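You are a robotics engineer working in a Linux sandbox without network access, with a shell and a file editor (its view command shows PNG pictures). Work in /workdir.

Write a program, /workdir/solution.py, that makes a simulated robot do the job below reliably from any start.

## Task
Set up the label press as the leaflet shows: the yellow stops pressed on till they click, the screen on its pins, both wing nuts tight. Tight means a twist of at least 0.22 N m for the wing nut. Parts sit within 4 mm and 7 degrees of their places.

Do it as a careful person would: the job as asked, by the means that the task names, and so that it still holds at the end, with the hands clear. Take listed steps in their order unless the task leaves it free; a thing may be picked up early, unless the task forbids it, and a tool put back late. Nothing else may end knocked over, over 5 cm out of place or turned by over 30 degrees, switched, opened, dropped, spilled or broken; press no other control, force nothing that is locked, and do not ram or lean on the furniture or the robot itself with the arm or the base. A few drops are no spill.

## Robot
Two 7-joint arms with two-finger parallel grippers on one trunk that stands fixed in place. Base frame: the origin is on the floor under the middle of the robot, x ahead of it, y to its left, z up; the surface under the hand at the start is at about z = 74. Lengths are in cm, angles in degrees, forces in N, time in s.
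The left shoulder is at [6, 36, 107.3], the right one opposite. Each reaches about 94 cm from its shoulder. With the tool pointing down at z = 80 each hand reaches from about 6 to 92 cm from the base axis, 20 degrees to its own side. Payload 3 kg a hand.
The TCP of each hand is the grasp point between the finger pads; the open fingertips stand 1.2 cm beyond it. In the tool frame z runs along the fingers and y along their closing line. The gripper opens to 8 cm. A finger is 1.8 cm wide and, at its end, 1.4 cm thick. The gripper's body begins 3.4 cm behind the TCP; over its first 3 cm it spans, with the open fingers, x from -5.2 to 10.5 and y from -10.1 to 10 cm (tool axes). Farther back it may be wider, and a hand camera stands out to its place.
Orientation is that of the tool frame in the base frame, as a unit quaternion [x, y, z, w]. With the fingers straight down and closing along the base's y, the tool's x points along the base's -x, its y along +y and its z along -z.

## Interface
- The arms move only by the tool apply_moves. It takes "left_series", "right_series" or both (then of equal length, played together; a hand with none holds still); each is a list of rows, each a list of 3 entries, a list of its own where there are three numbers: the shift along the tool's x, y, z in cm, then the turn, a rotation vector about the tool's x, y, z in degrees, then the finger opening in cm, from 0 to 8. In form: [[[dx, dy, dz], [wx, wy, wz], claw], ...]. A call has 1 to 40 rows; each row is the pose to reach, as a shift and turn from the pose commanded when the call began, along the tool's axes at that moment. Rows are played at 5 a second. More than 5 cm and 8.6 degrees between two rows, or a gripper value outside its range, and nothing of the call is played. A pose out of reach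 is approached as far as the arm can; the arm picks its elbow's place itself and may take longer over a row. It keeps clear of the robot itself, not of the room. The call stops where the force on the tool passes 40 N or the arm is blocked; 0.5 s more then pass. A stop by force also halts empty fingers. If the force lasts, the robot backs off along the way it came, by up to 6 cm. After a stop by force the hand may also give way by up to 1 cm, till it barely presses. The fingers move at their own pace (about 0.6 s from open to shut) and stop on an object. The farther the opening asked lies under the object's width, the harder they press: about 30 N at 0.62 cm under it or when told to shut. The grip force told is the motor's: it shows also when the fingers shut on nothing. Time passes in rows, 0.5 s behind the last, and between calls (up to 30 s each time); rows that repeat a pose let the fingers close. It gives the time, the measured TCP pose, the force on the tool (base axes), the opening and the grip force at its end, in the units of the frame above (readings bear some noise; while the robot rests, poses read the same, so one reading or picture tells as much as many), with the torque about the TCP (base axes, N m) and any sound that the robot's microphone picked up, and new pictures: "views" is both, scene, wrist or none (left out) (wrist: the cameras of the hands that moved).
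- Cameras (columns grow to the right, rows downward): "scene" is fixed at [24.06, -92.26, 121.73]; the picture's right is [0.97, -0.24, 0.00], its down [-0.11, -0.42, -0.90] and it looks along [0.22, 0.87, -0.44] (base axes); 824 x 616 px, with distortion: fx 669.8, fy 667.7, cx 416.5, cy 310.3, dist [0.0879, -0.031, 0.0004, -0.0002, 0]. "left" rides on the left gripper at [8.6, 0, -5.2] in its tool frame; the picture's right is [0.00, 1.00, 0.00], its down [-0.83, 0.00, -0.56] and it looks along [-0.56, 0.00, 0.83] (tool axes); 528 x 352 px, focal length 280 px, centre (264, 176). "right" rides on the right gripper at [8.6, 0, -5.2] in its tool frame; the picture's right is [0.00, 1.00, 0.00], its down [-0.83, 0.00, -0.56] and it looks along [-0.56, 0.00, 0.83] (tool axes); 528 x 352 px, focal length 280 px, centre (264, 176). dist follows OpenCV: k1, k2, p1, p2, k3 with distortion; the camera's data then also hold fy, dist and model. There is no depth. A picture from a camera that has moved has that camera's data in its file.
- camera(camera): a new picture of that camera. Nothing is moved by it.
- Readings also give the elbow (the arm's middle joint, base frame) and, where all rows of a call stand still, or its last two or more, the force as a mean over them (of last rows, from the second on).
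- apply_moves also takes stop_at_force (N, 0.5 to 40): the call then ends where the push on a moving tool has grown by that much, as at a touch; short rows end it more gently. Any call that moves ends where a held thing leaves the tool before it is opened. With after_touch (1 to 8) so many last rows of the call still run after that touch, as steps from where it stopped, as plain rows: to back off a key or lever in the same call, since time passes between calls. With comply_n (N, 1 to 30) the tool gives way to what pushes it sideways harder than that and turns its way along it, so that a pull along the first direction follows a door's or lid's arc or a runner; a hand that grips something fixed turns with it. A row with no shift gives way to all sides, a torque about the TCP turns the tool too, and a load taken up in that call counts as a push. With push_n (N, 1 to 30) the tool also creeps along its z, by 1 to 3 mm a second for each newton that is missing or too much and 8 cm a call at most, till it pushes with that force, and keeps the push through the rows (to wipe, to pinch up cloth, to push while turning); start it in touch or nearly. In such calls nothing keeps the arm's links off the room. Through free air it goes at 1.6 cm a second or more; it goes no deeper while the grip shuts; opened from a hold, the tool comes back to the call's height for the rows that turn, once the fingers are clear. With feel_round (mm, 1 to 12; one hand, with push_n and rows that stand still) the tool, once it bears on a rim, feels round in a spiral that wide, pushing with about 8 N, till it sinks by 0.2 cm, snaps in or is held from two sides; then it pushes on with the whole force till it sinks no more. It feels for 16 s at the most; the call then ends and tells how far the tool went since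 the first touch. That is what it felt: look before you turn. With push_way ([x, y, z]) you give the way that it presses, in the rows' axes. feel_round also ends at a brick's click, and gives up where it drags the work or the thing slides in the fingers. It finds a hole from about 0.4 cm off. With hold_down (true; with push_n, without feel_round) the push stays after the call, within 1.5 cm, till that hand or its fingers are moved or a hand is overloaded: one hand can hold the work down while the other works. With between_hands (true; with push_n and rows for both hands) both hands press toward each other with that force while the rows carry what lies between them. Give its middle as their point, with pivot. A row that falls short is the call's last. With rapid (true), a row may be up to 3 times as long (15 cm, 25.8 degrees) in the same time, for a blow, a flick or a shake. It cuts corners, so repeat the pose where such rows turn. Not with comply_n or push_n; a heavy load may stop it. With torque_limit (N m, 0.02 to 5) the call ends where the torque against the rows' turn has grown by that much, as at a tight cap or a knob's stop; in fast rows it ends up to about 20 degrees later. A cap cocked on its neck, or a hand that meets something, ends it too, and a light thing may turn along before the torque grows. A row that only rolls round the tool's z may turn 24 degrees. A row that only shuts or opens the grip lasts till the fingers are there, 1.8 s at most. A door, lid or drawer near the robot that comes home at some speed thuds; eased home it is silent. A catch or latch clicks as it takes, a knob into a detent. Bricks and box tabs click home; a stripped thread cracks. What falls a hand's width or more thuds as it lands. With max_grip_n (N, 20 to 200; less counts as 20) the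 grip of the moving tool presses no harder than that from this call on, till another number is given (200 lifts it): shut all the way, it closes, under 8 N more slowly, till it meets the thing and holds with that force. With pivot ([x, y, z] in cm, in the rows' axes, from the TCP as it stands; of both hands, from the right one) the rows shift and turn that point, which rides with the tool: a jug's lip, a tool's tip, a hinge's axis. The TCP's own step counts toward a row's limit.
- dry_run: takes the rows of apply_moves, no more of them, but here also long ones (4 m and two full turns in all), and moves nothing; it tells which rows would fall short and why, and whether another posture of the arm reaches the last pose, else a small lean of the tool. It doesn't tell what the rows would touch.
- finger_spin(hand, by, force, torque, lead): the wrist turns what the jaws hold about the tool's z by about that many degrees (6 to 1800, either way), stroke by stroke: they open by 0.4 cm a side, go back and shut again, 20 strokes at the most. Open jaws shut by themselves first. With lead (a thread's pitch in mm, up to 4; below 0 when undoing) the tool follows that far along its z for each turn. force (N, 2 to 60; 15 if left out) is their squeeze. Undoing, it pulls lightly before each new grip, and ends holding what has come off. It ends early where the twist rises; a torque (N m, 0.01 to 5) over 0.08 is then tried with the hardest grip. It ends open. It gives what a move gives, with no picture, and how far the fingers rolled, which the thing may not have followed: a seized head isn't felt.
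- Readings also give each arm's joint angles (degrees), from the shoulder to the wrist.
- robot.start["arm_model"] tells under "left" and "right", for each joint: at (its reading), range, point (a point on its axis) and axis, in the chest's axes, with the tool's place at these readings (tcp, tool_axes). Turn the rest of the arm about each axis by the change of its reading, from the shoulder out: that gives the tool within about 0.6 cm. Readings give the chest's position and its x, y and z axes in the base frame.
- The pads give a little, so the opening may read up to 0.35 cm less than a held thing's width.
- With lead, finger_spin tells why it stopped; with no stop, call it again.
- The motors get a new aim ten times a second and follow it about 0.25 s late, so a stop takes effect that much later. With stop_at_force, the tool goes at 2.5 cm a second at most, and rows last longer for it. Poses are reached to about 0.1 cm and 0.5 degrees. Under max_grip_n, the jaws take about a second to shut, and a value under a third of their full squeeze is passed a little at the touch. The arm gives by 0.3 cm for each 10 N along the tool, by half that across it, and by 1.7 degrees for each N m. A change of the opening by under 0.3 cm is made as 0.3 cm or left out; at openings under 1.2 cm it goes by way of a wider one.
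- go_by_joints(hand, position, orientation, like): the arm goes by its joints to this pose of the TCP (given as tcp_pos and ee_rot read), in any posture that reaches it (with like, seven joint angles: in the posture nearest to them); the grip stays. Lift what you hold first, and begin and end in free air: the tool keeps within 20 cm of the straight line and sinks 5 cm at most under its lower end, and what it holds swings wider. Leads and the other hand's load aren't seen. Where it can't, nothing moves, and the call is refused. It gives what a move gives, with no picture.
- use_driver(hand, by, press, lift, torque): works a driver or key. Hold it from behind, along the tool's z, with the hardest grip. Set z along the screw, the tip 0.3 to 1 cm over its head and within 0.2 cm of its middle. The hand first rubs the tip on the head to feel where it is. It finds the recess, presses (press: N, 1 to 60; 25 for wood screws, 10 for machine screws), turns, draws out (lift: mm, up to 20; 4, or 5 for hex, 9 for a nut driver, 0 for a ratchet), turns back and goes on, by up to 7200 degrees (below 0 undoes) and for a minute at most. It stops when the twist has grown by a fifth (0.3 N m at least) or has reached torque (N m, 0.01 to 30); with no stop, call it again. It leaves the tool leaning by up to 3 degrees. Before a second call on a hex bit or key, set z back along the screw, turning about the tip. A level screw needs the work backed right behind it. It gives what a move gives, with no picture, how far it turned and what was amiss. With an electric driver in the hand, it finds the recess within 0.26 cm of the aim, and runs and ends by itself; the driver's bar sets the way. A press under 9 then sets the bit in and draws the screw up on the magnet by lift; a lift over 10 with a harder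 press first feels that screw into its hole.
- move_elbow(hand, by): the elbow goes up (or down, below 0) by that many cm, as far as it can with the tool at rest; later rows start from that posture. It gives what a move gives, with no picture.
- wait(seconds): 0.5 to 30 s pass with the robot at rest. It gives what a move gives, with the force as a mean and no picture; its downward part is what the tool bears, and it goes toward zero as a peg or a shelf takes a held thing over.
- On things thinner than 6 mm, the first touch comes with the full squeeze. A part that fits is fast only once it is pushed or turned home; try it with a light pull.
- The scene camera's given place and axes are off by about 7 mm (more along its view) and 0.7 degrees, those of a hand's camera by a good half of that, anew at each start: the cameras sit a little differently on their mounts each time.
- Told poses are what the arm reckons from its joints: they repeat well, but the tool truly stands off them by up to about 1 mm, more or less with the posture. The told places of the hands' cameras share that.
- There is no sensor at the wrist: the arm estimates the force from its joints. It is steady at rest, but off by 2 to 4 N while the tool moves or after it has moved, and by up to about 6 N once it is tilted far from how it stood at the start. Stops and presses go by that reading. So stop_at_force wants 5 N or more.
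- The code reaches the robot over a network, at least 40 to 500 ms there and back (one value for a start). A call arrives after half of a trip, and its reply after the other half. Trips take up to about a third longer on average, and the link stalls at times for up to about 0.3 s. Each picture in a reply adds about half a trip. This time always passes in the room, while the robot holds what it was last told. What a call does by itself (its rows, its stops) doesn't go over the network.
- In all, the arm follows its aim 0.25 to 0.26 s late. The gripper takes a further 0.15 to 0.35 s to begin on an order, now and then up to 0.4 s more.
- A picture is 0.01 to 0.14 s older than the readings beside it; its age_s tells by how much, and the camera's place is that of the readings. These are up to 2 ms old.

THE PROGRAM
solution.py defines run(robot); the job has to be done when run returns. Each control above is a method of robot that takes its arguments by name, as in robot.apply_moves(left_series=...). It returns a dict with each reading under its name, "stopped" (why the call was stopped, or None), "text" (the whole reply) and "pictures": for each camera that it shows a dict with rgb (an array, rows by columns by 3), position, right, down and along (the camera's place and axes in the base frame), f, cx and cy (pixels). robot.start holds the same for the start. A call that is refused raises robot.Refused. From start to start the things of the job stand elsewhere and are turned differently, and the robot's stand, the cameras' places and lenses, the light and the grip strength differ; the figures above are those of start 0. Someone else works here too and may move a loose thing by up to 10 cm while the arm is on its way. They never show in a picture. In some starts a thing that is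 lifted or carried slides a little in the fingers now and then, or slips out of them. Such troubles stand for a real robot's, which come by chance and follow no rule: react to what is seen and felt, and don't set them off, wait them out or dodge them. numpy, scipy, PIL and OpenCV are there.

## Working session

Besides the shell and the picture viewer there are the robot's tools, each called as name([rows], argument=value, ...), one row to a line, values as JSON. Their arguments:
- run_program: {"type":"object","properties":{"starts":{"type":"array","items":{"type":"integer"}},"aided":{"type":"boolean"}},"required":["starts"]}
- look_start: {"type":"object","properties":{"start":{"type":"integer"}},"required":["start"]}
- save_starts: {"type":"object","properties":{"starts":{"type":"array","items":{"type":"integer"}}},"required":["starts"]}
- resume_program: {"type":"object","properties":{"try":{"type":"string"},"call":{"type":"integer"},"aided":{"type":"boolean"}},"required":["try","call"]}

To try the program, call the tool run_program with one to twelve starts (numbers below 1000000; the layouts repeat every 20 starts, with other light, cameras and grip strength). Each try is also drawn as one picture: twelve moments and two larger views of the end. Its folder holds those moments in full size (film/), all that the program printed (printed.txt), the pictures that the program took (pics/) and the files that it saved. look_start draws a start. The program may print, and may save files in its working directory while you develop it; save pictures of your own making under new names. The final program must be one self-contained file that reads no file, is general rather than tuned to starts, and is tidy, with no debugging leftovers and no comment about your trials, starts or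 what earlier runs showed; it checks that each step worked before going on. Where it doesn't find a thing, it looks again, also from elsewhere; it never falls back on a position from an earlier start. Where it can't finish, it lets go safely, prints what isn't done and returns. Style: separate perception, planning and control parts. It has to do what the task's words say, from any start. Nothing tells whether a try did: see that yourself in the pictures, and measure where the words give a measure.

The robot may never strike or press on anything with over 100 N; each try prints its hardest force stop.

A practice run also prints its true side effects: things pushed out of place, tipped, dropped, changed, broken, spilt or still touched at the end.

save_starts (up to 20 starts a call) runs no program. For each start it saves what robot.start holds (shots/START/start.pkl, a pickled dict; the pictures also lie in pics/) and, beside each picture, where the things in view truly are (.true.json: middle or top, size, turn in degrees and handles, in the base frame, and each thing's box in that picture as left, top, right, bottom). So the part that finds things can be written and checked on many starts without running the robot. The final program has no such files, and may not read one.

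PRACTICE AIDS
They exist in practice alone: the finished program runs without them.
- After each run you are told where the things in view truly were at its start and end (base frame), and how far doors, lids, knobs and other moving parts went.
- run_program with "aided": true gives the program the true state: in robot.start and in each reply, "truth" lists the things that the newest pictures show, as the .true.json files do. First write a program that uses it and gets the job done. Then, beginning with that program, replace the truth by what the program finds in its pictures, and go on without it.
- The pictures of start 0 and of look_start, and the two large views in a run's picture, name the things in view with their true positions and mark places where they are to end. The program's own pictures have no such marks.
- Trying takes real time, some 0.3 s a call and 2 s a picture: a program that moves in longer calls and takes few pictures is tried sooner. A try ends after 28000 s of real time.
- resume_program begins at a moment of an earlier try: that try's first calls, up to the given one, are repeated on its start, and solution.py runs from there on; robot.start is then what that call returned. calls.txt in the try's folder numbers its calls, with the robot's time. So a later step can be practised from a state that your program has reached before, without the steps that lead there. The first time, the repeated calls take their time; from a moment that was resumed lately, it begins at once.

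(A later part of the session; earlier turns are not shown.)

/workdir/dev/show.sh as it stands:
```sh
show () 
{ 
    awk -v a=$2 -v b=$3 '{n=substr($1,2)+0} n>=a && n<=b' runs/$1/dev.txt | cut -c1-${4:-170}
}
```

```bash
cd /workdir; cat src/32_detection.py src/33_things.py src/35_scene.py src/36_in_hand.py
```

```text
# ---- Colours ----

def table_colour(views):
    """The table's colour for one camera, as the logarithms of red / green, blue / green and green."""
    pixels = np.vstack([view.tints[::4, ::4][~view.finger_cover[::4, ::4]] for view in views])
    blueness = pixels[:, 1] - pixels[:, 0]
    pixels = pixels[(blueness > 0.03) & (blueness < 0.6) & (pixels[:, 0] < 0.03) & (pixels[:, 1] > -0.02) & (pixels[:, 2] > 4)]
    return np.median(pixels, axis=0)


def ramp(values, start, end):
    return np.clip((values - start) / (end - start), 0, 1)


def colour_masks(view):
    """How surely each pixel has each of the colours that matter."""
    red, blue, light = np.moveaxis(view.tints - view.camera.table_colour.astype(np.float32), 2, 0)
    warmth = red - blue
    table = ramp(np.abs(warmth), 0.16, 0.08) * ramp(np.abs(red + blue), 0.16, 0.08) * ramp(light, -1.1, -0.8)
    yellow = ramp(blue + 1.3 * red, -0.2, -0.36) * ramp(blue, -0.45, -0.65) * ramp(red, -0.05, 0.05)
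    glare = ramp(view.rgb[..., 0].astype(np.float32), 238, 250)
    glint = np.maximum(ramp(light, 0.2, 0.35), glare) * ramp(warmth, 0.1, 0.2) * ramp(red, 0.3, 0.22)
    return {
        "table": table,
        "other": 1 - table,
        "red": ramp(red + 0.8 * blue, 0.25, 0.4) * ramp(red, 0.35, 0.5),
        "wood": ramp(blue, -0.25, -0.35) * ramp(red + 0.12 * glare, 0.15, 0.25) * ramp(red + 0.8 * blue, 0.4, 0.25) * (1 - yellow),
        "yellow": yellow,
        "brass": np.maximum(yellow, glint),
        "green": ramp(red, -0.2, -0.35) * ramp(blue, 0.1, 0.0),
        "pale": ramp(warmth, 0.06, 0.12) * ramp(warmth, 0.62, 0.5) * ramp(light, -0.7, -0.4) * ramp(red, -0.05, 0.0),
        "dark": np.maximum(ramp(light, -0.6, -0.9), ramp(red, 0.02, 0.07) * ramp(light, 0.0, -0.25))
                * ramp(warmth, 0.4, 0.27) * ramp(red, -0.2, -0.1),
    }


# ---- Finding things in a chart of the table ----

class Chart:
    """Views laid over each other on a grid, as seen from above."""

    def __init__(self, views, low, high, cell, blockers=()):
        self.views, self.low, self.cell = views, np.array(low, float), cell
        self.weights = [view.weight * ~np.any([view.finger_cover] + [view.cover(*blocker) for blocker in blockers], axis=0)
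                        for view in views]
        self.size = np.ceil((np.array(high) - low) / cell).astype(int)
        self.points = self.low + cell * np.dstack(np.meshgrid(*map(np.arange, self.size)))
        self.layers = {}
        self.allowed = np.ones(self.size[::-1], bool)

    def keep_within(self, polygon, margin):
        inside = cv2.fillConvexPoly(np.zeros(self.allowed.shape, np.uint8), np.int32((polygon - self.low) / self.cell), 1)
        self.allowed = cv2.distanceTransform(inside, cv2.DIST_L2, 3) * self.cell > margin

    def lay(self, view, image, height):
        """A picture as it falls on the level plane at this height."""
        back = inverse(view.pose)
        lens = np.array([[view.focal, 0, view.centre[0]], [0, view.focal, view.centre[1]], [0, 0, 1]])
        plane = np.c_[back[:3, :2] * self.cell, carry(back, (*self.low, height))]
        return cv2.warpPerspective(image.astype(np.float32), lens @ plane, tuple(self.size),
                                   flags=cv2.INTER_LINEAR | cv2.WARP_INVERSE_MAP)

    def layer(self, colour, height):
        """The share of the views that show this colour at each cell, and how well the cell is seen."""
        if (colour, height) not in self.layers:
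            seen = sum(self.lay(view, weight, height) for view, weight in zip(self.views, self.weights))
            shown = sum(self.lay(view, weight * view.masks[colour], height) for view, weight in zip(self.views, self.weights))
            self.layers[colour, height] = shown / (seen + 1e-3), seen
        return self.layers[colour, height]

    def stencil(self, patch, yaw):
        """A patch's inside and the halo round it."""
        corners = patch.polygon @ turn(z=yaw)[:2, :2].T / self.cell
        half = int(np.abs(corners).max() + patch.halo / self.cell) + 2
        inside = np.zeros((2 * half + 1,) * 2, np.uint8)
        cv2.fillPoly(inside, [np.round((corners + half) * 16).astype(np.int32)], 1, shift=4)
        gap = cv2.distanceTransform(1 - inside, cv2.DIST_L2, 3) * self.cell
        return inside.astype(np.float32), ((gap > 0.4 * patch.halo) & (gap <= patch.halo)).astype(np.float32)

    def score(self, patches, support, yaw):
        total = 0.0
        for patch in patches:
            layer = self.layer(patch.colour, support + patch.height)[0]
            inside, halo = self.stencil(patch, yaw)
            total = total + cv2.filter2D(layer, -1, inside / inside.sum() - halo / max(1, halo.sum()), borderType=cv2.BORDER_CONSTANT)
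        return total / len(patches)

    def find(self, patches, support, yaws, spacing, count=6, least=0.3):
        """The best places for a thing with these patches: (score, pose)."""
        scores = np.array([self.score(patches, support, yaw) for yaw in yaws])
        best, found = scores.max(0) * self.allowed, []
        while len(found) < count and best.max() > least:
            cell = np.unravel_index(best.argmax(), best.shape)
            found.append((best[cell], flat_pose(*self.points[cell], support, yaws[scores[(slice(None), *cell)].argmax()])))
            best[np.linalg.norm(self.points - self.points[cell], axis=2) < spacing] = 0
        return found


@dataclass(eq=False)
class Thing:
    kind: Kind
    pose: np.ndarray
    quality: float = 0.0
    certainty: float = 0.0
    seat: Seat = None
    askew: bool = False
    parked: bool = False

    @property
    def body(self):
        return self.kind.shape, self.pose

    @property
    def middle(self):
        return carry(self.pose, self.kind.shape.middle)

    @property
    def rolls(self):
        """The poses to which it may roll, the level one first."""
        roll = wrap(heading(self.pose[2]), 180)
        if self.askew or not self.kind.rock or abs(self.pose[2, 2]) > 0.2 or abs(roll) > 1.5 * self.kind.rock:
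            return [self.pose]
        return [self.pose @ turn(z=roll + angle) for angle in (0, self.kind.rock, -self.kind.rock)]

    @property
    def level(self):
        return self.rolls[0]


def come_to_rest(kind, pose, support):
    """The pose that a thing takes when it is let go at this one."""
    ups = [twin[:3, :3] @ stance.pose[2, :3] for stance in kind.stances for twin in kind.turns]
    up = pose[:3, :3] @ max(ups, key=lambda up: pose[2, :3] @ up)
    pose = twisted(pose, np.r_[0, 0, 0, np.degrees(np.cross(up, UP))])
    return shift(z=support - kind.shape.bottom(pose)) @ pose


def views_of(views, point, count):
    """The views that show this point most finely."""
    ranked = []
    for view in views:
        pixel, depth = view.project(point)
        if view.shows(pixel, depth, 8) and not view.finger_cover[int(pixel[1]), int(pixel[0])]:
            ranked.append((np.linalg.norm(point - view.pose[:3, 3]), view))
    return [view for _, view in sorted(ranked, key=lambda entry: entry[0])[:count]]


def is_hidden(views, thing, blockers):
    """True if other things cover most of its edges."""
    shown, whole = [sum(scan.count for scan in scan_edges(views, *thing.body, 1, others)) for others in (blockers, ())]
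    return shown < 0.3 * whole


def colour_match(views, kind, pose, blockers):
    """1 where enough of the thing's outline is filled with its colour, 0 where next to none is."""
    shown = total = 0.0
    for view in views:
        inside = view.cover(kind.shape, pose) & ~view.finger_cover
        for shape, place in blockers:
            if inside.any() and shape.hides(carry(inverse(place) @ pose, [kind.shape.middle]), carry(inverse(place), view.pose[:3, 3]))[0]:
                inside &= ~view.cover(shape, place)
        shown, total = shown + view.masks[kind.colour][inside].sum(dtype=float), total + inside.sum()
    return ramp(shown / max(total, 1), 0.1, 0.55)


def settle(views, thing, blockers, slack, doubt=1.0):
    """The thing, shifted and turned on its support to fit the views. A wrong colour lowers its quality by the doubt at most."""
    kind, spin, options = thing.kind, thing.kind.spin(thing.pose), []
    for guess in thing.rolls:
        guess = search_pose(views, kind.shape, guess, freedom(slack, slack, yaw=spin), blockers)
        pose, quality = fit_pose(views, kind.shape, guess, freedom(0.3, 0.3, yaw=spin), blockers, (3, 2, 2))
        options.append(replace(thing, pose=pose, quality=max(quality - doubt, quality * colour_match(views, kind, pose, blockers))))
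    return max(options, key=lambda option: option.quality)


def gap_to(bodies, kind, pose):
    """How far a thing at this pose hangs over the table and these bodies; below 0 where it would sink into them."""
    skin = carry(pose, kind.skin)
    return min([skin[:, 2].min() - TABLE] + [shape.distance(carry(inverse(place), skin)).min() for shape, place in bodies
                                             if np.linalg.norm(carry(place, shape.middle) - skin[0]) < shape.radius + 2 * kind.shape.radius])


def settle_freely(views, kind, pose, blockers):
    """A thing that may lean on anything, fitted to the views."""
    slack, spin = 0.5 + 0.08 * kind.shape.radius, min(12.0, 40 / kind.shape.radius)
    pose = search_pose(views, kind.shape, pose, freedom(slack, slack, slack), blockers)
    pose, quality = fit_pose(views, kind.shape, pose, freedom(0.4, 0.4, 0.4, spin, spin), blockers, (7, 5, 4, 3, 2, 2))
    trust = ramp(abs(gap_to(blockers, kind, pose)), 0.7, 0.25) * (colour_match(views, kind, pose, blockers) if quality > 0.2 else 1)
    if quality * trust > 0.2:
        trust *= ramp(borrowed_share(views, kind.shape, pose, blockers) / quality, 0.8, 0.4)
    return Thing(kind, pose, quality * trust, askew=True)


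def tumble(views, thing, blockers):
    """The best fit of a thing, tried at leans all round its pose."""
    views, centre = views_of(views, thing.middle, 4), shift(*thing.middle)
    leans = np.vstack([(0, 0), circle(12.0, 6), circle(28.0, 10)])
    return max((settle_freely(views, thing.kind, centre @ turn(*lean) @ inverse(centre) @ thing.pose, blockers) for lean in leans),
               key=lambda option: option.quality)


def likely_poses(chart, kind, support, count):
    """Where the chart has this kind's colours, for each of its stances: (score, pose)."""
    for stance in kind.stances:
        yaws = np.arange(-stance.span / 2, stance.span / 2, min(20, 60 // kind.shape.radius)) if stance.span else [0]
        for score, place in chart.find(stance.patches, support, yaws, 0.9 * kind.shape.radius, count):
            yield score, place @ stance.pose


def find_things(chart, kind, supports, blockers, count):
    """What the chart offers of this kind, the likeliest first. One that fits badly may be leaning on something."""
    found = []
    for score, pose in itertools.chain(*[likely_poses(chart, kind, support, count + 2) for support in supports]):
        thing = settle(views_of(chart.views, carry(pose, kind.shape.middle), 4), Thing(kind, pose), blockers, chart.cell + 0.15)
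        thing.quality *= np.sqrt(min(1.0, 1.25 * score))
        found.append(thing)
    best = []
    for thing in sorted(found, key=lambda thing: -thing.quality):
        if all(np.linalg.norm(thing.middle - other.middle) > 0.9 * kind.shape.radius for other in best):
            best.append(thing)
    for rank, thing in enumerate(best[:count]):
        if kind.grips and thing.quality < (0.65 if kind.shape.radius > 4 else 0.3):
            leaning_thing = tumble(chart.views, thing, blockers)
            if leaning_thing.quality > max(0.5, thing.quality + 0.15):
                best[rank] = leaning_thing
    return best


# ---- The whole table ----

def hole_evidence(views, shape, pose, blockers):
    """Above 0 where the views show the shape's holes, below 0 where they show none in their places."""
    total = 0.0
    for view, (x, y, z, radius) in itertools.product(views, shape.rims):
        eye = view.pose[:3, 3]
        way = carry(inverse(pose), eye) - (x, y, z)
        facing = unit(way)[2] * np.sign(z - shape.middle[2])
        points = carry(pose, np.c_[np.vstack([circle(0.45 * radius, 8), circle(1.45 * radius, 8)]) + (x, y), np.full(16, z)])
        pixels, depths = view.project(points)
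        if facing < 0.25 or not view.shows(pixels, depths, 2).all():
            continue
        if any(other.hides(carry(inverse(place), points), carry(inverse(place), eye)).any()
               for other, place in [(fingers(view.opening, 0.1), view.tool), *blockers]):
            continue
        light = np.log(ndimage.map_coordinates(view.rgb[..., 1].astype(np.float32), pixels.T[::-1], order=1) + 6)
        darkness = np.median(light[8:]) - light[:8].mean()
        total += (30 * facing / np.linalg.norm(way)) ** 2 * np.clip(darkness / 0.1 - 1, -1, 2)
    return total


def orient(thing, views, blockers):
    """Turns a thing round where its holes show at the other end."""
    shape, reverse = thing.kind.shape, thing.kind.reverse
    if reverse is not None:
        thing.certainty += hole_evidence(views, shape, thing.pose, blockers) - hole_evidence(views, shape, thing.pose @ reverse, blockers)
        if thing.certainty < 0:
            thing.pose, thing.certainty = thing.pose @ reverse, -thing.certainty


class Scene:
    """The press, the table round it and the things on both."""

    ORDER = (LEAFLETS, SCREENS, BARS, TRAYS, WASHERS, BLOCKS, PLATENS, POTS, SQUEEGEES, WEIGHTS, RESTS, STOPS, NUTS)
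    LEVELS = (0.4, 1.5, 2.6, 3.7, 4.7, 5.8, 6.8)
    SURE, CLEAR = 0.3, 0.55

    def __init__(self, press):
        self.press, self.things, self.clutter = press, [], []
        self.low, self.high = press[:2, 3] - (26, 68), press[:2, 3] + (52, 68)
        self.edge = rectangle(*zip(self.low, self.high))
        self.bare = np.zeros((0, 2))

    def forget(self, thing):
        self.things = [other for other in self.things if other is not thing]

    def rule_out(self, spot):
        """Notes that something unknown stands on the table here."""
        self.bare = self.bare[np.linalg.norm(self.bare - spot[:2], axis=1) > 10]

    def bodies(self, *left_out):
        return [(PRESS, self.press)] + [thing.body for thing in self.things if thing not in left_out]

    def loose(self, kind):
        return [thing for thing in self.things if thing.kind is kind and not thing.seat]

    def occupant(self, seat):
        return next((thing for thing in self.things if thing.seat is seat), None)

    def neighbours(self, thing, reach):
        """The loose parts near a thing, the nearest first."""
        gaps = {other: np.linalg.norm(other.middle - thing.middle) - other.kind.shape.radius
                for other in self.things if other is not thing and other.kind.grips and not other.seat}
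        return [other for other in sorted(gaps, key=gaps.get) if gaps[other] < reach]

    def missing(self, kind):
        return kind.count - sum(thing.kind is kind for thing in self.things)

    def is_new(self, thing):
        """False where a thing of its kind is known to be already."""
        return all(np.linalg.norm(thing.middle - other.middle) > 0.45 * thing.kind.shape.radius
                   for other in self.things if other.kind is thing.kind)

    def margin(self, point):
        """How far a point lies inside the table's edge."""
        return cv2.pointPolygonTest(self.edge.astype(np.float32), (float(point[0]), float(point[1])), True)

    def read_table(self, views):
        """The table's edge, and the points on it that have bare table all round."""
        chart = Chart(views, self.low, self.high, 0.5)
        bare = (chart.layer("table", TABLE)[0] > 0.6).astype(np.uint8)
        labels = ndimage.label(cv2.morphologyEx(bare, cv2.MORPH_OPEN, np.ones((5, 5))))[0]
        table = labels == np.bincount(labels[labels > 0]).argmax()
        self.edge = cv2.convexHull(chart.points[table].astype(np.float32))[:, 0]
        table = cv2.morphologyEx(bare, cv2.MORPH_CLOSE, np.ones((7, 7)))
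        self.bare = chart.points[::4, ::4][cv2.distanceTransform(table, cv2.DIST_L2, 3)[::4, ::4] * chart.cell > 3]

    def read_clutter(self, views):
        """Whatever else stands on the table, and all that lies beyond what was seen of it, as tall blocks."""
        chart = Chart(views, self.low, self.high, 0.5, self.bodies())
        filled = np.minimum(*[cv2.GaussianBlur(chart.layer("other", TABLE + height)[0], (0, 0), 2) for height in (0, 1)]) > 0.55
        chart.keep_within(self.edge, 1)
        filled = cv2.morphologyEx(np.uint8(filled & chart.allowed), cv2.MORPH_OPEN, np.ones((5, 7)))
        outlines = cv2.findContours(cv2.dilate(filled, np.ones((5, 5))), cv2.RETR_EXTERNAL, cv2.CHAIN_APPROX_SIMPLE)[0]
        polygons = [cv2.convexHull(outline)[:, 0] * chart.cell + self.low for outline in outlines]
        polygons.append(rectangle((self.edge[:, 0].max() - 2, self.high[0] + 1), (self.low[1], self.high[1])))
        self.clutter = [(Shape([Prism(polygon, 0, 13)]), shift(z=TABLE)) for polygon in polygons]

    def chart(self, kind, views, low, high, blockers):
        chart = Chart(views, low, high, 0.5 if kind.shape.radius > 4 else 0.25, blockers)
        chart.keep_within(self.edge, kind.shape.radius / 4)
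        return chart

    def on_table(self, kind, views, low, high):
        """Things of this kind that the views show on the table or the tray and that are not known yet, the likeliest first."""
        beneath = [thing for thing in self.things if (thing.kind, kind) in ((BARS, TRAYS), (TRAYS, WASHERS), (TRAYS, BARS))]
        chart = self.chart(kind, views, low, high, self.bodies(*beneath))
        found = find_things(chart, kind, [TABLE + height for height in kind.supports], self.bodies(), self.missing(kind))
        for thing in found:
            if kind is WASHERS and beneath and not thing.askew:
                thing.pose[:3, :3] = beneath[0].pose[:3, :3]
        return [thing for thing in found if all(shape.distance(carry(inverse(pose), thing.middle)) > 0 for shape, pose in self.bodies(*beneath))]

    def on_others(self, kind, views, low, high):
        """Fits of a thing of this kind that has fallen onto the press or another part."""
        guesses = []
        for level in TABLE + np.array(self.LEVELS):
            higher = [(Shape([solid]), pose) for shape, pose in self.bodies() for solid in shape.solids
                      if shape is kind.shape or carry(pose, solid.corners)[:, 2].max() > level + 0.7]
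            guesses += [guess for guess in likely_poses(self.chart(kind, views, low, high, higher), kind, level, 3)
                        if gap_to(self.bodies(), kind, guess[1]) < 1.2]
        found = [settle_freely(views_of(views, carry(pose, kind.shape.middle), 4), kind, pose, self.bodies())
                 for _, pose in sorted(guesses, key=lambda guess: -guess[0])[:16]]
        found = sorted(filter(self.is_new, found), key=lambda thing: -thing.quality)
        if found and found[0].quality > self.CLEAR:
            return found
        seat = next(seat for seat in SEATS if seat.kind is kind and not self.occupant(seat))
        cocked = [Thing(kind, shift(z=share * seat.guided) @ self.press @ seat.pose) for share in (0.1, 0.6)]
        best = max((tumble(views, thing, self.bodies()) for thing in found[:3] + cocked), key=lambda thing: thing.quality)
        return found + [best, tumble(views, best, self.bodies())]

    def search(self, kind, views, around, reach):
        """The likeliest thing of this kind near a point, or None."""
        window = around[:2] - reach, around[:2] + reach
        found = self.on_table(kind, views, *window)
        if not found or found[0].quality < self.CLEAR:
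            found += self.on_others(kind, views, *window)
        return max(filter(self.is_new, found), key=lambda thing: thing.quality - 0.1 * thing.askew, default=None)

    def add(self, thing, views):
        """True if the thing was seen well enough to count on it."""
        if thing and thing.quality > self.SURE and self.missing(thing.kind):
            orient(thing, views, self.bodies())
            self.things.append(thing)
        return thing in self.things

    def survey(self, views):
        """Finds everything anew that is not yet fitted. A nut can pass for a stop, so a doubtful stop comes last."""
        self.things = [thing for thing in self.things if thing.seat]
        self.read_table(views)
        for kind, least in [(kind, self.CLEAR * (kind is STOPS)) for kind in self.ORDER] + [(STOPS, 0)]:
            for thing in self.on_table(kind, views, self.low, self.high) if self.missing(kind) else []:
                if thing.quality > least:
                    self.add(thing, views)
        self.read_clutter(views)


# ---- A thing between the fingers ----

def pose_in_hand(view, shape, guess, slack):
    """Where a view shows a held thing, in the tool frame, and how well. It can sink between the pads and swing in them."""
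    y, z = view.tool[:3, 1:3].T
    pose, swing = view.tool @ guess, min(6.0, 24 / shape.radius)
    ways = np.array([np.r_[slack * z, 0, 0, 0], np.r_[np.cross(np.radians(swing * y), pose[:3, 3] - view.tool[:3, 3]), swing * y]])
    pose, quality = fit_pose([view], shape, search_pose([view], shape, pose, ways), 0.3 * ways, reaches=(4, 3, 2, 2))
    return inverse(view.tool) @ pose, quality


def has_slid(first, later, shape, pose):
    """True if a held thing has surely moved in the tool frame from one view to a later one."""
    before, clarity = pose_in_hand(first, shape, pose, 0.2)
    after, quality = pose_in_hand(later, shape, before, 0.2)
    if quality < 0.8 * clarity:
        for sunk, swung in itertools.product((-0.7, 0, 0.7, 1.4), (0, 8, -8, 16, -16)):
            option = pose_in_hand(later, shape, shift(z=sunk) @ turn(y=swung) @ before, 0.4)
            if option[1] > quality + 0.1:
                after, quality = option
    moved = np.linalg.norm(carry(after, shape.corners) - carry(before, shape.corners), axis=1).max()
    return moved > 0.4 and quality > 0.6 * clarity
```

```bash
cd /workdir; cat src/30_perception.py; cat dev/lib.py; cat dev/harness.py dev/x_run.py dev/x_seat.py dev/x_drop.py
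```

```text
# ======================================================================================
# Perception
# ======================================================================================

class Camera:
    """What has been learnt about a hand's camera at this start."""

    def __init__(self):
        self.correction = np.eye(4)
        self.bias = np.eye(4)
        self.table_colour = None


class View:
    """A picture from a hand's camera."""

    def __init__(self, picture, camera, opening):
        self.picture, self.camera, self.opening, self.load = picture, camera, opening, []
        self.rgb = np.asarray(picture["rgb"])
        self.size = np.array(self.rgb.shape[1::-1])
        self.focal = picture["f"]
        self.centre = np.array([picture["cx"], picture["cy"]]) - 0.5
        self.told = shift(*picture["position"])
        self.told[:3, :3] = Rotation.from_matrix(np.c_[picture["right"], picture["down"], picture["along"]]).as_matrix()

    def renewed(self):
        """The same picture, for use after its camera was corrected."""
        return View(self.picture, self.camera, self.opening)

    @cached_property
    def contrast(self):
        root = np.sqrt(self.rgb.astype(np.float32) + 8)
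        return cv2.GaussianBlur(2 * root - root.mean(2, keepdims=True), (0, 0), 0.6)

    @property
    def tints(self):
        red, green, blue = np.moveaxis(np.log(cv2.GaussianBlur(self.rgb.astype(np.float32), (0, 0), 0.7) + 6), 2, 0)
        return np.dstack([red - green, blue - green, green])

    @cached_property
    def masks(self):
        return {colour: mask.astype(np.float16) for colour, mask in colour_masks(self).items()}

    @cached_property
    def rays(self):
        """The way in which each pixel looks."""
        pixels = np.dstack(np.meshgrid(*map(np.arange, self.size)))
        return (np.dstack([(pixels - self.centre) / self.focal, np.ones(pixels.shape[:2])]) @ self.pose[:3, :3].T).astype(np.float32)

    @cached_property
    def weight(self):
        """How finely each pixel shows the table: 1 from 30 cm."""
        nearness = np.maximum(-self.rays[..., 2], 0) * 30 / (self.pose[2, 3] - TABLE)
        return nearness ** 2 * (nearness > 0.4)

    @property
    def pose(self):
        return self.camera.bias @ self.told @ self.camera.correction

    @property
    def tool(self):
        return self.camera.bias @ self.told @ inverse(MOUNT)

    def project(self, points):
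        """The pixels of these points, and their depths."""
        local = carry(inverse(self.pose), points)
        return self.centre + self.focal * local[..., :2] / np.maximum(local[..., 2:], 0.1), local[..., 2]

    def shows(self, pixels, depths, border=0):
        return (depths > 2) & (pixels >= border).all(-1) & (pixels <= self.size - 1 - border).all(-1)

    def cover(self, shape, pose):
        """The pixels that a shape fills."""
        mask = np.zeros(self.rgb.shape[:2], np.uint8)
        for solid in shape.solids:
            pixels, depths = self.project(carry(pose, solid.corners))
            if depths.min() < 1 < depths.max():
                pixels, depths = self.project(carry(pose, solid.outline(solid.corners[0], 0.5)[:, :3]))
            pixels = pixels[depths > 1]
            if len(pixels) > 2:
                cv2.fillConvexPoly(mask, cv2.convexHull(np.round(pixels * 8).astype(np.int32)), 1, shift=3)
        return mask > 0

    @cached_property
    def finger_cover(self):
        return self.cover(fingers(self.opening, 0.25), self.tool)


# ---- Fitting a shape to the edges in pictures ----

class EdgeScan:
    """The picture's contrast across each visible edge point of a shape."""

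    STEP = 0.5

    def __init__(self, view, shape, pose, reach, blockers):
        eye = view.pose[:3, 3]
        own_eye = carry(inverse(pose), eye)
        outline = shape.outline(own_eye)
        points = carry(pose, outline[:, :3])
        pixels, depths = view.project(points)
        tangents = view.project(points + 0.01 * outline[:, 3:] @ pose[:3, :3].T)[0] - pixels
        keep = view.shows(pixels, depths, 4) & (np.linalg.norm(tangents, axis=1) * depths > 0.0025 * view.focal)
        load = [body for body in view.load if body[0] is not shape]
        for other, other_pose in [(shape, pose), (fingers(view.opening, 0.08), view.tool), *load, *blockers]:
            back = inverse(other_pose)
            if keep.any():
                keep[keep] = ~other.hides(carry(back, points[keep]), carry(back, eye))
        self.count = int(keep.sum())
        if not self.count:
            return
        points, pixels, depths, tangents = points[keep], pixels[keep], depths[keep], unit(tangents[keep])
        self.pixels, self.tangents, normals = pixels, tangents, np.c_[-tangents[:, 1], tangents[:, 0]]
        slope = np.c_[normals * view.focal, -(normals * (pixels - view.centre)).sum(1)] / depths[:, None]
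        slope = slope @ view.pose[:3, :3].T
        self.jacobian = np.c_[slope, np.radians(np.cross(points - pose[:3, 3], slope))]
        offsets = np.arange(-reach - 1, reach + 1.01, self.STEP)
        lanes = []
        for lane in (-1, 0, 1):
            grid = ((pixels + lane * tangents)[:, None] + offsets[:, None] * normals[:, None]).astype(np.float32)
            lanes.append(cv2.remap(view.contrast, grid[..., 0], grid[..., 1], cv2.INTER_CUBIC, None, cv2.BORDER_REPLICATE))
        profile = sum(lanes) / 3
        self.offsets = offsets[1:-1]
        self.across = np.linalg.norm(profile[:, 2:] - profile[:, :-2], axis=2)
        self.along = np.linalg.norm(lanes[2] - lanes[0], axis=2)[:, 1:-1] / 2

    def votes(self, twists):
        """How well the edges would be met after each of these small moves."""
        response = np.sqrt(np.clip((self.across - self.along - 0.15) / 2.5, 0, 1))
        response = ndimage.gaussian_filter1d(response, 1.5, axis=1)
        columns = np.round((twists @ self.jacobian.T - self.offsets[0]) / self.STEP).astype(int)
        return response[np.arange(self.count), np.clip(columns, 0, len(self.offsets) - 1)].sum(1)

    def matches(self):
        """For each point: the offset of the likeliest edge, and how clear that edge is."""
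        strength = self.across
        peaks = (strength[:, 1:-1] >= strength[:, 2:]) & (strength[:, 1:-1] > strength[:, :-2])
        merit = peaks * strength[:, 1:-1] * np.exp(-0.5 * (self.offsets[1:-1] / (0.6 * self.offsets[-2])) ** 2)
        rows, best = np.arange(self.count), merit.argmax(1) + 1
        before, peak, after = strength[rows, best - 1], strength[rows, best], strength[rows, best + 1]
        nudge = np.clip(0.5 * (before - after) / np.minimum(before - 2 * peak + after, -1e-6), -1, 1)
        clarity = np.clip((peak - 0.5 * self.along[rows, best] - 0.3) / 1.2, 0, 1) * peaks.any(1)
        return self.offsets[best] + self.STEP * nudge, clarity


def twisted(pose, twist):
    """The pose after a shift and a turn about its own origin, both along the base's axes."""
    result = turn(*twist[3:]) @ pose
    result[:3, 3] = pose[:3, 3] + twist[:3]
    return result


def freedom(x=0.0, y=0.0, z=0.0, tilt=0.0, yaw=0.0):
    """The ways in which a fit may move, each as far as is to be expected."""
    ways = np.diag([x, y, z, tilt, tilt, yaw])
    return ways[ways.any(1)]


def scan_edges(views, shape, pose, reach, blockers):
    scans = [EdgeScan(view, shape, pose, reach, blockers) for view in views]
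    return [scan for scan in scans if scan.count]


def borrowed_share(views, shape, pose, blockers):
    """How much of a shape's outline runs along the edges of things that are known already."""
    borrowed = []
    for view in views:
        for own in scan_edges([view], shape, pose, 1, blockers):
            shared = np.zeros(own.count, bool)
            for known in (scan for other in blockers for scan in scan_edges([view], *other, 1, blockers)):
                ways = own.pixels[:, None] - known.pixels
                aside = ways[..., 0] * known.tangents[:, 1] - ways[..., 1] * known.tangents[:, 0]
                shared |= ((np.abs(aside) < 1.5) & (np.linalg.norm(ways, axis=2) < 9) & (np.abs(own.tangents @ known.tangents.T) > 0.98)).any(1)
            borrowed += list(shared)
    return sum(borrowed) / max(1, len(borrowed))


def search_pose(views, shape, pose, ways, blockers=()):
    """The best pose on a grid that spans up to three ways."""
    scans = scan_edges(views, shape, pose, 2, blockers)
    if not scans:
        return pose
    spans = np.max([np.abs(scan.jacobian @ ways.T).max(0) for scan in scans], axis=0)
    axes = [np.linspace(-1, 1, 2 * int(np.clip(span / 1.3, 1, 10)) + 1) for span in spans]
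    steps = np.array(list(itertools.product(*axes)))
    scans = scan_edges(views, shape, pose, int(min(np.linalg.norm(spans), 50)) + 3, blockers)
    votes = sum(scan.votes(steps @ ways) for scan in scans) * (1 - 0.03 * (steps ** 2).sum(1))
    return twisted(pose, steps[votes.argmax()] @ ways)


def fit_pose(views, shape, pose, ways, blockers=(), reaches=(4, 3, 2, 2)):
    """The pose that puts the shape's edges on those in the pictures, and the share of them that were met."""
    total, quality = np.zeros(len(ways)), 0.0
    for reach in reaches:
        scans = scan_edges(views, shape, pose, reach, blockers)
        if sum(scan.count for scan in scans) < 8:
            return pose, 0.0
        jacobian = np.vstack([scan.jacobian for scan in scans]) @ ways.T
        offsets, clarity = np.hstack([scan.matches() for scan in scans])
        step = np.zeros(len(ways))
        for _ in range(8):
            weights = clarity / (1 + ((offsets - jacobian @ step) / (0.3 * reach)) ** 2) ** 2
            normal = jacobian.T @ (jacobian * weights[:, None]) + np.eye(len(ways))
            step = np.linalg.solve(normal, jacobian.T @ (weights * offsets) - total)
        total += step
        pose = twisted(pose, step @ ways)
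        quality = np.mean((np.abs(offsets - jacobian @ step) < 1) * np.minimum(1, 2 * clarity))
    return pose, float(quality)

import glob,json,os
exec(open('/workdir/dev/st.py').read())
def srch(run,n):
    f,tr=pickle.load(open(f'/workdir/runs/{run}/search_{n}.pkl','rb'))
    return _build(f,{})
def grid(ims,cols,out='/tmp/a.png'):
    h=max(i.shape[0] for i in ims); w=max(i.shape[1] for i in ims)
    ims=[np.pad(i,((0,h-i.shape[0]),(0,w-i.shape[1]),(0,0))) for i in ims]
    ims+=[np.zeros_like(ims[0])]*(-len(ims)%cols)
    cv2.imwrite(out,np.vstack([np.hstack(ims[i:i+cols]) for i in range(0,len(ims),cols)]))
def crops(run,lo,hi,point,half=3.2,size=260,cols=5,maxn=15,near=40):
    ims=[]
    for f in sorted(glob.glob(f'/workdir/runs/{run}/pics/*.png'),key=lambda f:int(os.path.basename(f).split('_')[0])):
        n=int(os.path.basename(f).split('_')[0])
        if not lo<=n<=hi or 'scene' in f: continue
        j=json.load(open(f[:-4]+'.json')); j=j.get('camera',j) if 'position' not in j else j
        d=np.array(point)-j['position']; z=d@j['along']
        if not 3<z<near: continue
        F=j.get('f',j.get('fx',280)); u=j.get('cx',264)+F*(d@j['right'])/z; v=j.get('cy',176)+F*(d@j['down'])/z; s=size/2/(F*half/z)
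        if not(0<u<528 and 0<v<352): continue
        im=cv2.warpAffine(cv2.imread(f),np.array([[s,0,size/2-s*u],[0,s,size/2-s*v]]),(size,size),flags=cv2.INTER_CUBIC)
        cv2.putText(im,f'{n} y{heading(j["along"]):.0f} d{z:.0f}',(3,14),0,.5,(0,0,255),1); ims.append(im)
    ims=ims if len(ims)<=maxn else [ims[int(i)] for i in np.linspace(0,len(ims)-1,maxn)]
    grid(ims,cols)
import pickle as _pk, io as _io, os as _os, time as _time
np.set_printoptions(precision=2,suppress=True,linewidth=170)
_NAMED={k:v for k,v in list(globals().items()) if isinstance(v,(Kind,Shape)) or isinstance(v,type) and v.__module__==Arm.__module__}
_NAMED.update({f'seat{i}':s for i,s in enumerate(SEATS)})
_IDS={id(v):k for k,v in _NAMED.items()}
class _Rob:
    def __init__(s,r): s._r=r; s.start=r.start; s.Refused=r.Refused; s.n=0; s.cap=1300; s.truth={}; s.last=r.start
    def __getattr__(s,k):
        f=getattr(s._r,k)
        def g(**kw):
            s.n+=1
            if s.n>s.cap: raise KeyboardInterrupt('call cap')
            d=f(**kw); s.last=d if 'left_tcp_pos' in d else s.last; t=d.get('truth')
            if t: s.truth=t if isinstance(t,list) else t.get('things',[])
            if k=='move_elbow': log('elbow',np.array(d[kw['hand']+'_joint angles']).round())
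            if d.get('stopped') and 'as much as was asked' not in d['stopped'] or d.get('heard'): log('  !',k,str(d.get('stopped'))[:130],d.get('heard',''))
            return d
        return g
_LOG=open('dev.txt','w')
def log(*a): print(f'[{ROB.n}]',*a,file=_LOG,flush=True)
def _flat(o,memo):
    if id(o) in _IDS: return ('N',_IDS[id(o)])
    if isinstance(o,_Rob): return ('R',)
    if isinstance(o,(list,tuple)): return ('L' if isinstance(o,list) else 'T',[_flat(x,memo) for x in o])
    if isinstance(o,dict): return ('D',[(_flat(k,memo),_flat(v,memo)) for k,v in o.items() if k not in('pictures','contrast','masks','rays','weight','finger_cover') ])
    if id(type(o)) in _IDS:
        if id(o) in memo: return ('M',id(o))
        memo[id(o)]=o; return ('O',id(o),_IDS[id(type(o))],_flat(o.__dict__,memo))
    return ('V',o)
def _build(f,memo):
    k=f[0]
    if k=='N': return _NAMED[f[1]]
    if k=='R': return ROB
    if k=='L': return [_build(x,memo) for x in f[1]]
    if k=='T': return tuple(_build(x,memo) for x in f[1])
    if k=='D': return {_build(a,memo):_build(b,memo) for a,b in f[1]}
    if k=='M': return memo[f[1]]
    if k=='O': o=memo[f[1]]=object.__new__(_NAMED[f[2]]); o.__dict__.update(_build(f[3],memo)); return o
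    return f[1]
def checkpoint(place,step):
    _pk.dump((step,ROB.n,_flat(place,{})),open(f'state_{ROB.n}.pkl','wb')); log('== checkpoint step',step)
def restore(path):
    step,ROB.n,f=_pk.load(open(path,'rb')); p=_build(f,{})
    for a in p.arms: a.kinematics.low[4:6],a.kinematics.high[4]=(-100,-4),100
    return p,step
def truth_of(th):
    c=[t for t in ROB.truth if th.kind.name.split()[-1] in t['name'] and 'centre' in t]
    return min(c,key=lambda t:np.linalg.norm(th.middle-t['centre'])) if c else None
def trace(cls,name,after):
    f=getattr(cls,name) if cls else globals()[name]
    def g(*a,**k):
        try: r=f(*a,**k)
        except Setback as e: log(name,'SETBACK',e); raise
        except Exception: import traceback; log('SETBACK CRASH',traceback.format_exc()); raise
        t=after(r,*a,**k)
        if t is not None: log(name,*t)
        return r
    setattr(cls,name,g) if cls else globals().__setitem__(name,g)
def _tool(T): y,l=split_turn(T); return f'{T[:3,3].round(1)} yaw {y:.0f} pitch {l[1]:.0f}'
trace(None,'next_transfer',lambda r,*a,**k:('NONE',) if r is None else (r.thing.kind.name,'DRAG'*r.dragged,'TOUCH' if r.take.grip is None else 'ROUGH'*r.take.grip.rough,r.take.arm.side,_tool(r.take.tool),f'c{r.take.cost:.0f} ->',_tool(r.give.tool),f'c{r.give.cost:.0f}','FINAL'*r.final))
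def _F(s): return np.array(ROB.last[s.side+'_ft_force'])
trace(Arm,'lower',lambda r,s,g,f,*a,**k:None if k.get('slow')==0 and abs(r)<.15 else (f,f'short {r:.2f}','miss',s.measured[:2,3]-g[:2,3],'F',_F(s)))
trace(Arm,'set_opening',lambda r,s,o,**k:None if o>0 else (round(float(o),2),'gap',s.gap,'grip',ROB.last.get(s.side+'_gripper_force')))
trace(Workplace,'recheck',lambda r,s,th,v:(th.kind.name,f'q {th.quality:.2f} cert {th.certainty:.1f}',th.middle,(truth_of(th) or {}).get('centre')))
trace(Fitter,'take',lambda r,s,th,h:('in hand off nominal',carry(s.load.pose,th.kind.shape.middle)-carry(inverse(h.grip.pose),th.kind.shape.middle)))
for _n in('mount','set_down','finish','put_away'): trace(Fitter,_n,lambda *a,**k:None)
trace(Fitter,'insert',lambda r,*a,**k:None if r else ('MISSED',))
trace(Workplace,'look_near',lambda r,s,k,a:(k.name,a,r,[t.middle for t in s.scene.loose(k)]))
trace(Workplace,'overlook',lambda r,s:())
trace(None,'has_slid',lambda r,*a:('SLID',) if r else None)
trace(Fitter,'enter',lambda r,*a:None if np.allclose(r,np.eye(4)) else ('FELT',r[:2,3]))
trace(Workplace,'confirm',lambda r,s,p:(r,'VETO'*(not r),[(round(x[4][1],2),(x[4][0]-x[3])[:2,3]) for x in _FITS]))
trace(Workplace,'adjust',lambda r,s,a:(a.side,pose_error(a.camera.correction)))
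trace(Wrench,'engage',lambda r,s:(r,'MISSED'*(not r)))
trace(Wrench,'stroke',lambda r,s,*a:(r,s.arm.joints.round()) if r else None)
trace(Wrench,'tighten',lambda r,s:())
trace(Arm,'cramped',lambda r,s:('UNWIND',s.side,_tool(s.pose),s.joints.round(),s.kinematics.postures([s.measured])[0][0].round()) if r else None)
def start(robot):
    global ROB
    ROB=_Rob(robot); return ROB
def _travel(f):
    def g(s,poses):
        try: return f(s,poses)
        except Setback:
            log(ROB.last['text'][:300].replace('\n',' ')); log(s.side,'FELL SHORT at',_tool(s.measured),'goal',_tool(poses[-1]),len(poses),'joints',s.joints.round(),s.kinematics.postures([s.measured])[0][0].round()); raise
    return g
Arm.travel=_travel(Arm.travel)
_FITS=[]
def _keep(r,views,shape,pose,ways,blockers=(),*a,**k):
    if _KEEP[0]: _FITS.append((ROB.n,_IDS[id(shape)],[(v.picture,v.opening,v.camera.correction,v.camera.bias,[(_IDS[id(s)],p) for s,p in v.load]) for v in views],pose,r,[(_IDS[id(s)],p) for s,p in blockers]))
_KEEP=[0]
trace(None,'fit_pose',_keep)
def keep_fits(cls,name):
    f=getattr(cls,name)
    def g(*a,**k):
        _KEEP[0]+=1
        try: return f(*a,**k)
        finally:
            _KEEP[0]-=1
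            if not _KEEP[0]:
                with open('fits.pkl','ab') as o:
                    for x in _FITS: _pk.dump(x,o)
                _FITS.clear()
    setattr(cls,name,g)
keep_fits(Workplace,'confirm'); keep_fits(Fitter,'take'); keep_fits(Fitter,'mount')
for _n in('advance','recover'): trace(Fitter,_n,lambda *a,**k:None)
_run=run
_install=Fitter.install
def _inst(s,seat):
    checkpoint(s.place,[x is seat for x in SEATS].index(True))
    try: _install(s,seat)
    except Setback as e: log('FAILED',e); raise
Fitter.install=_inst
def run(robot):
    robot=start(robot)
    if _os.path.exists('/workdir/dev/resume.txt'):
        place,first=restore(open('/workdir/dev/resume.txt').read().strip())
        f=Fitter(place)
        for seat in SEATS[first:]: f.install(seat)
        place.park(); print('done')
    else: _run(robot)
    log('END',f'cpu {_time.process_time():.0f}')
def run(robot):
    robot=start(robot)
    place,first=restore(open('/workdir/dev/resume.txt').read().strip())
    f=Fitter(place); ROB.cap=ROB.n+130
    try: f.install(SEATS[first]); print('done')
    except Setback as e: log('FAILED',e)
    except KeyboardInterrupt: print('cap')
_rng=np.random.default_rng(int(open('/workdir/dev/mode.txt').read().split()[0]))
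_SEL=[int(x) for x in open('/workdir/dev/mode.txt').read().split()[1:]]
_mount=Fitter.mount; _done=set()
def _drop(s,hold,seat):
    k=[x is seat for x in SEATS].index(True)
    if k in _done or k not in _SEL: return _mount(s,hold,seat)
    _done.add(k); load,arm=s.load,hold.arm
    goal=hold.tool; start=arm.pose; P=s.scene.press
    ps=path_between(start,goal,arm.kinematics.yaw_change(start,goal),1.0,2.0)
    def over(p):
        x,y,_=carry(inverse(P)@p@load.pose,load.thing.kind.shape.middle); return -12<x<19 and abs(y)<17
    ps=[p for p in ps if over(p)]; p=shift(*_rng.normal(0,1.5,2))@ps[_rng.integers(len(ps))]
    bodies=[(load.thing.kind.shape,load.pose)]
    h=Relief(s.scene,load.thing).safe_height([at_height(q,90) for q in ps+[p]],arm.opening,bodies)+2
    p=at_height(p,h); s.carry_to(p)
    arm.set_opening(min(8,arm.gap+1.0)); arm.set_opening(0); s.load=None
    log('DROPPED',load.thing.kind.name,'at',carry(inverse(P)@p@load.pose,load.thing.kind.shape.middle))
    raise Lost(load.thing,np.r_[p[:2,3]+_rng.normal(0,3,2),TABLE+1])
Fitter.mount=_drop
_TR={}
_look=Arm.look
def _lk(s):
    v=_look(s); _TR[id(v.picture['rgb'])]=ROB.truth; return v
Arm.look=_lk
def _srch(r,sc,kind,views,around,reach):
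    tr=[t for v in views for t in _TR.get(id(v.picture['rgb']),[]) if kind.name.split()[-1] in t['name'] and 'centre' in t]
    known=[t.middle for t in sc.things if t.kind is kind]
    tr=[t for t in tr if all(np.linalg.norm(m-t['centre'])>.7 for m in known)]
    _pk.dump((_flat((sc,kind,views,around,r),{}),tr),open(f'search_{ROB.n}.pkl','wb'))
    t=tr[-1] if tr else None
    return (len(views),r and (f'q {r.quality:.2f}','askew'*r.askew,carry(inverse(sc.press),r.middle).round(1),r.pose[2,:3].round(2)),'true',t and (carry(inverse(sc.press),t['centre']).round(1),t.get('tilt')))
trace(Scene,'search',_srch)
def run(robot):
    robot=start(robot); robot.cap=2300; Fitter.ROUNDS,Fitter.SEARCHES=16,2
    if _os.path.exists('/workdir/dev/resume.txt'): place,first=restore(open('/workdir/dev/resume.txt').read().strip())
    else: place,first=Workplace(robot),0; place.get_to_know()
    _rng.random(int(place.scene.press[0,3]*100)%997)
    f=Fitter(place); fails=0
    for k,seat in list(enumerate(SEATS))[first:]:
        checkpoint(place,k)
        try: f.install(seat)
        except Setback as e:
            log('FAILED',e); fails+=1
            if f.load: f.put_away()
            if fails>1: break
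    place.park(); log('END',f'cpu {_time.process_time():.0f}')
```

```bash
cd /workdir; . dev/show.sh; show 038_start53 510 620 170 | head -80
```

```text
[513] confirm True  [(0.85, array([-0.01,  0.09]))]
[513] == checkpoint step 8
[513] next_transfer washer   right [ 64.1 -53.   76.4] yaw -90 pitch 0 c0 -> [62.  -8.  81.6] yaw -0 pitch 0 c0 FINAL
[513] cramped UNWIND right [ 62.  -12.9  84.1] yaw 90 pitch -1 [-16.  36.  39. 114. -33.  41. -46.] [ 22.  29.   0. 115.   1.  36. -69.]
[517] recheck washer q 0.90 cert 0.0 [ 64.06 -53.08  75.31] None
[520] lower 8.0 short 0.22 miss [ 0.06 -0.01] F [-1.9 -0.4  3.7]
[522] set_opening 0.0 gap 2.02 grip 22.8
[523] take in hand off nominal [ 0.    0.   -0.18]
[524]   ! apply_moves stopped in row 13 (right hand): the held thing left the tool; the commanded pose is now the measured one 
[524] t: 1616.2 left_tcp_pos: [42.07, 58.01, 102.99] left_ee_rot: [-0.001, 1.0, -0.001, 0.001] left_ft_force: [1.0, 0.7, -1.0] left_ft_torque: [-0.22, 0.23, -0.01] left_f
[524] right FELL SHORT at [ 63.4 -36.6  84.3] yaw -57 pitch -0 goal [62.  -8.  87.4] yaw -0 pitch -0 24 joints [ 21.  26. -21. 122.  16.  35.  45.] [ -0.  25.  -0. 122.  
[525] mount SETBACK the washer is not where it was
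[525] advance SETBACK the washer is not where it was
[531] look_near washer [ 63.37 -36.61  75.  ] True [array([ 63.99, -47.61,  75.31]), array([ 64.84, -40.93,  75.06])]
[531] next_transfer washer   right [ 64.  -47.6  76.4] yaw 0 pitch 0 c0 -> [62.  -8.  81.6] yaw 90 pitch 0 c0 FINAL
[533] recheck washer q 0.86 cert 0.0 [ 63.95 -47.7   75.31] None
[537] lower 8.0 short 0.31 miss [ 0.04 -0.03] F [-1.1 -1.2  0.4]
[539] set_opening 0.0 gap 2.1 grip 23.7
[540] take in hand off nominal [ 0.03 -0.   -0.14]
[546] lower 8.0 short 0.06 miss [0.01 0.05] F [-1.4  0.1 -0.3]
[550] confirm True  [(0.82, array([-0.02,  0.07]))]
[550] == checkpoint step 9
[550] next_transfer washer   right [ 65.4 -40.9  76.1] yaw -0 pitch 27 c12 -> [42.  11.  75.3] yaw 30 pitch 0 c0 
[552] recheck washer q 0.59 cert 0.0 [ 65.16 -41.09  75.06] None
[556] lower 8.0 short 0.37 miss [ 0.08 -0.03] F [ 0.5 -0.5 -0.7]
[558] set_opening 0.0 gap 0.0 grip 18.1
[561] take SETBACK the washer is not where it was
[561] advance SETBACK the washer is not where it was
[567] look_near washer [ 65.2  -41.09  74.93] True [array([ 65.62, -41.18,  74.58])]
[567] next_transfer washer  ROUGH right [ 65.8 -41.2  76. ] yaw 0 pitch 22 c39 -> [42.1 11.1 75.5] yaw 30 pitch 22 c12 
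[569] recheck washer q 0.86 cert 0.0 [ 65.64 -41.24  74.58] None
[573] lower 8.0 short 0.38 miss [ 0.11 -0.05] F [-0.4 -1.2  0.1]
[575] set_opening 0.0 gap 0.0 grip 18.0
[578] take SETBACK the washer is not where it was
[578] advance SETBACK the washer is not where it was
[584] look_near washer [ 65.69 -41.23  74.42] True [array([ 65.73, -41.51,  74.59])]
[584] next_transfer washer  ROUGH right [ 65.9 -41.5  76. ] yaw -0 pitch 22 c54 -> [42.1 11.1 75.5] yaw 30 pitch 22 c12 
[586] recheck washer q 0.80 cert 0.0 [ 65.71 -41.55  74.59] None
[590] lower 8.0 short 0.37 miss [-0.02  0.03] F [ 1.8 -0.7  2.3]
[592] set_opening 0.0 gap 0.0 grip 18.2
[595] take SETBACK the washer is not where it was
[595] advance SETBACK the washer is not where it was
[601] look_near washer [ 65.77 -41.55  74.44] True [array([ 65.55, -41.36,  74.59])]
[601] next_transfer washer  ROUGH right [ 65.7 -41.4  76. ] yaw 0 pitch 22 c69 -> [42.1 11.1 75.5] yaw 30 pitch 22 c12 
[603] recheck washer q 0.91 cert 0.0 [ 65.55 -41.4   74.59] None
[606] lower 8.0 short 0.30 miss [ 0.05 -0.01] F [ 0.3 -0.5  1.2]
[608] set_opening 0.0 gap 0.0 grip 17.8
[611] take SETBACK the washer is not where it was
[611] advance SETBACK the washer is not where it was
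[615] look_near washer [ 65.63 -41.39  74.48] True [array([ 65.5 , -42.01,  75.31])]
[615] next_transfer washer   right [ 65.5 -42.   76.4] yaw -90 pitch 0 c0 -> [ 62.  -18.   81.6] yaw -0 pitch 0 c0 FINAL
[617] recheck SETBACK the washer is not where it was
[617] take SETBACK the washer is not where it was
[617] advance SETBACK the washer is not where it was
```

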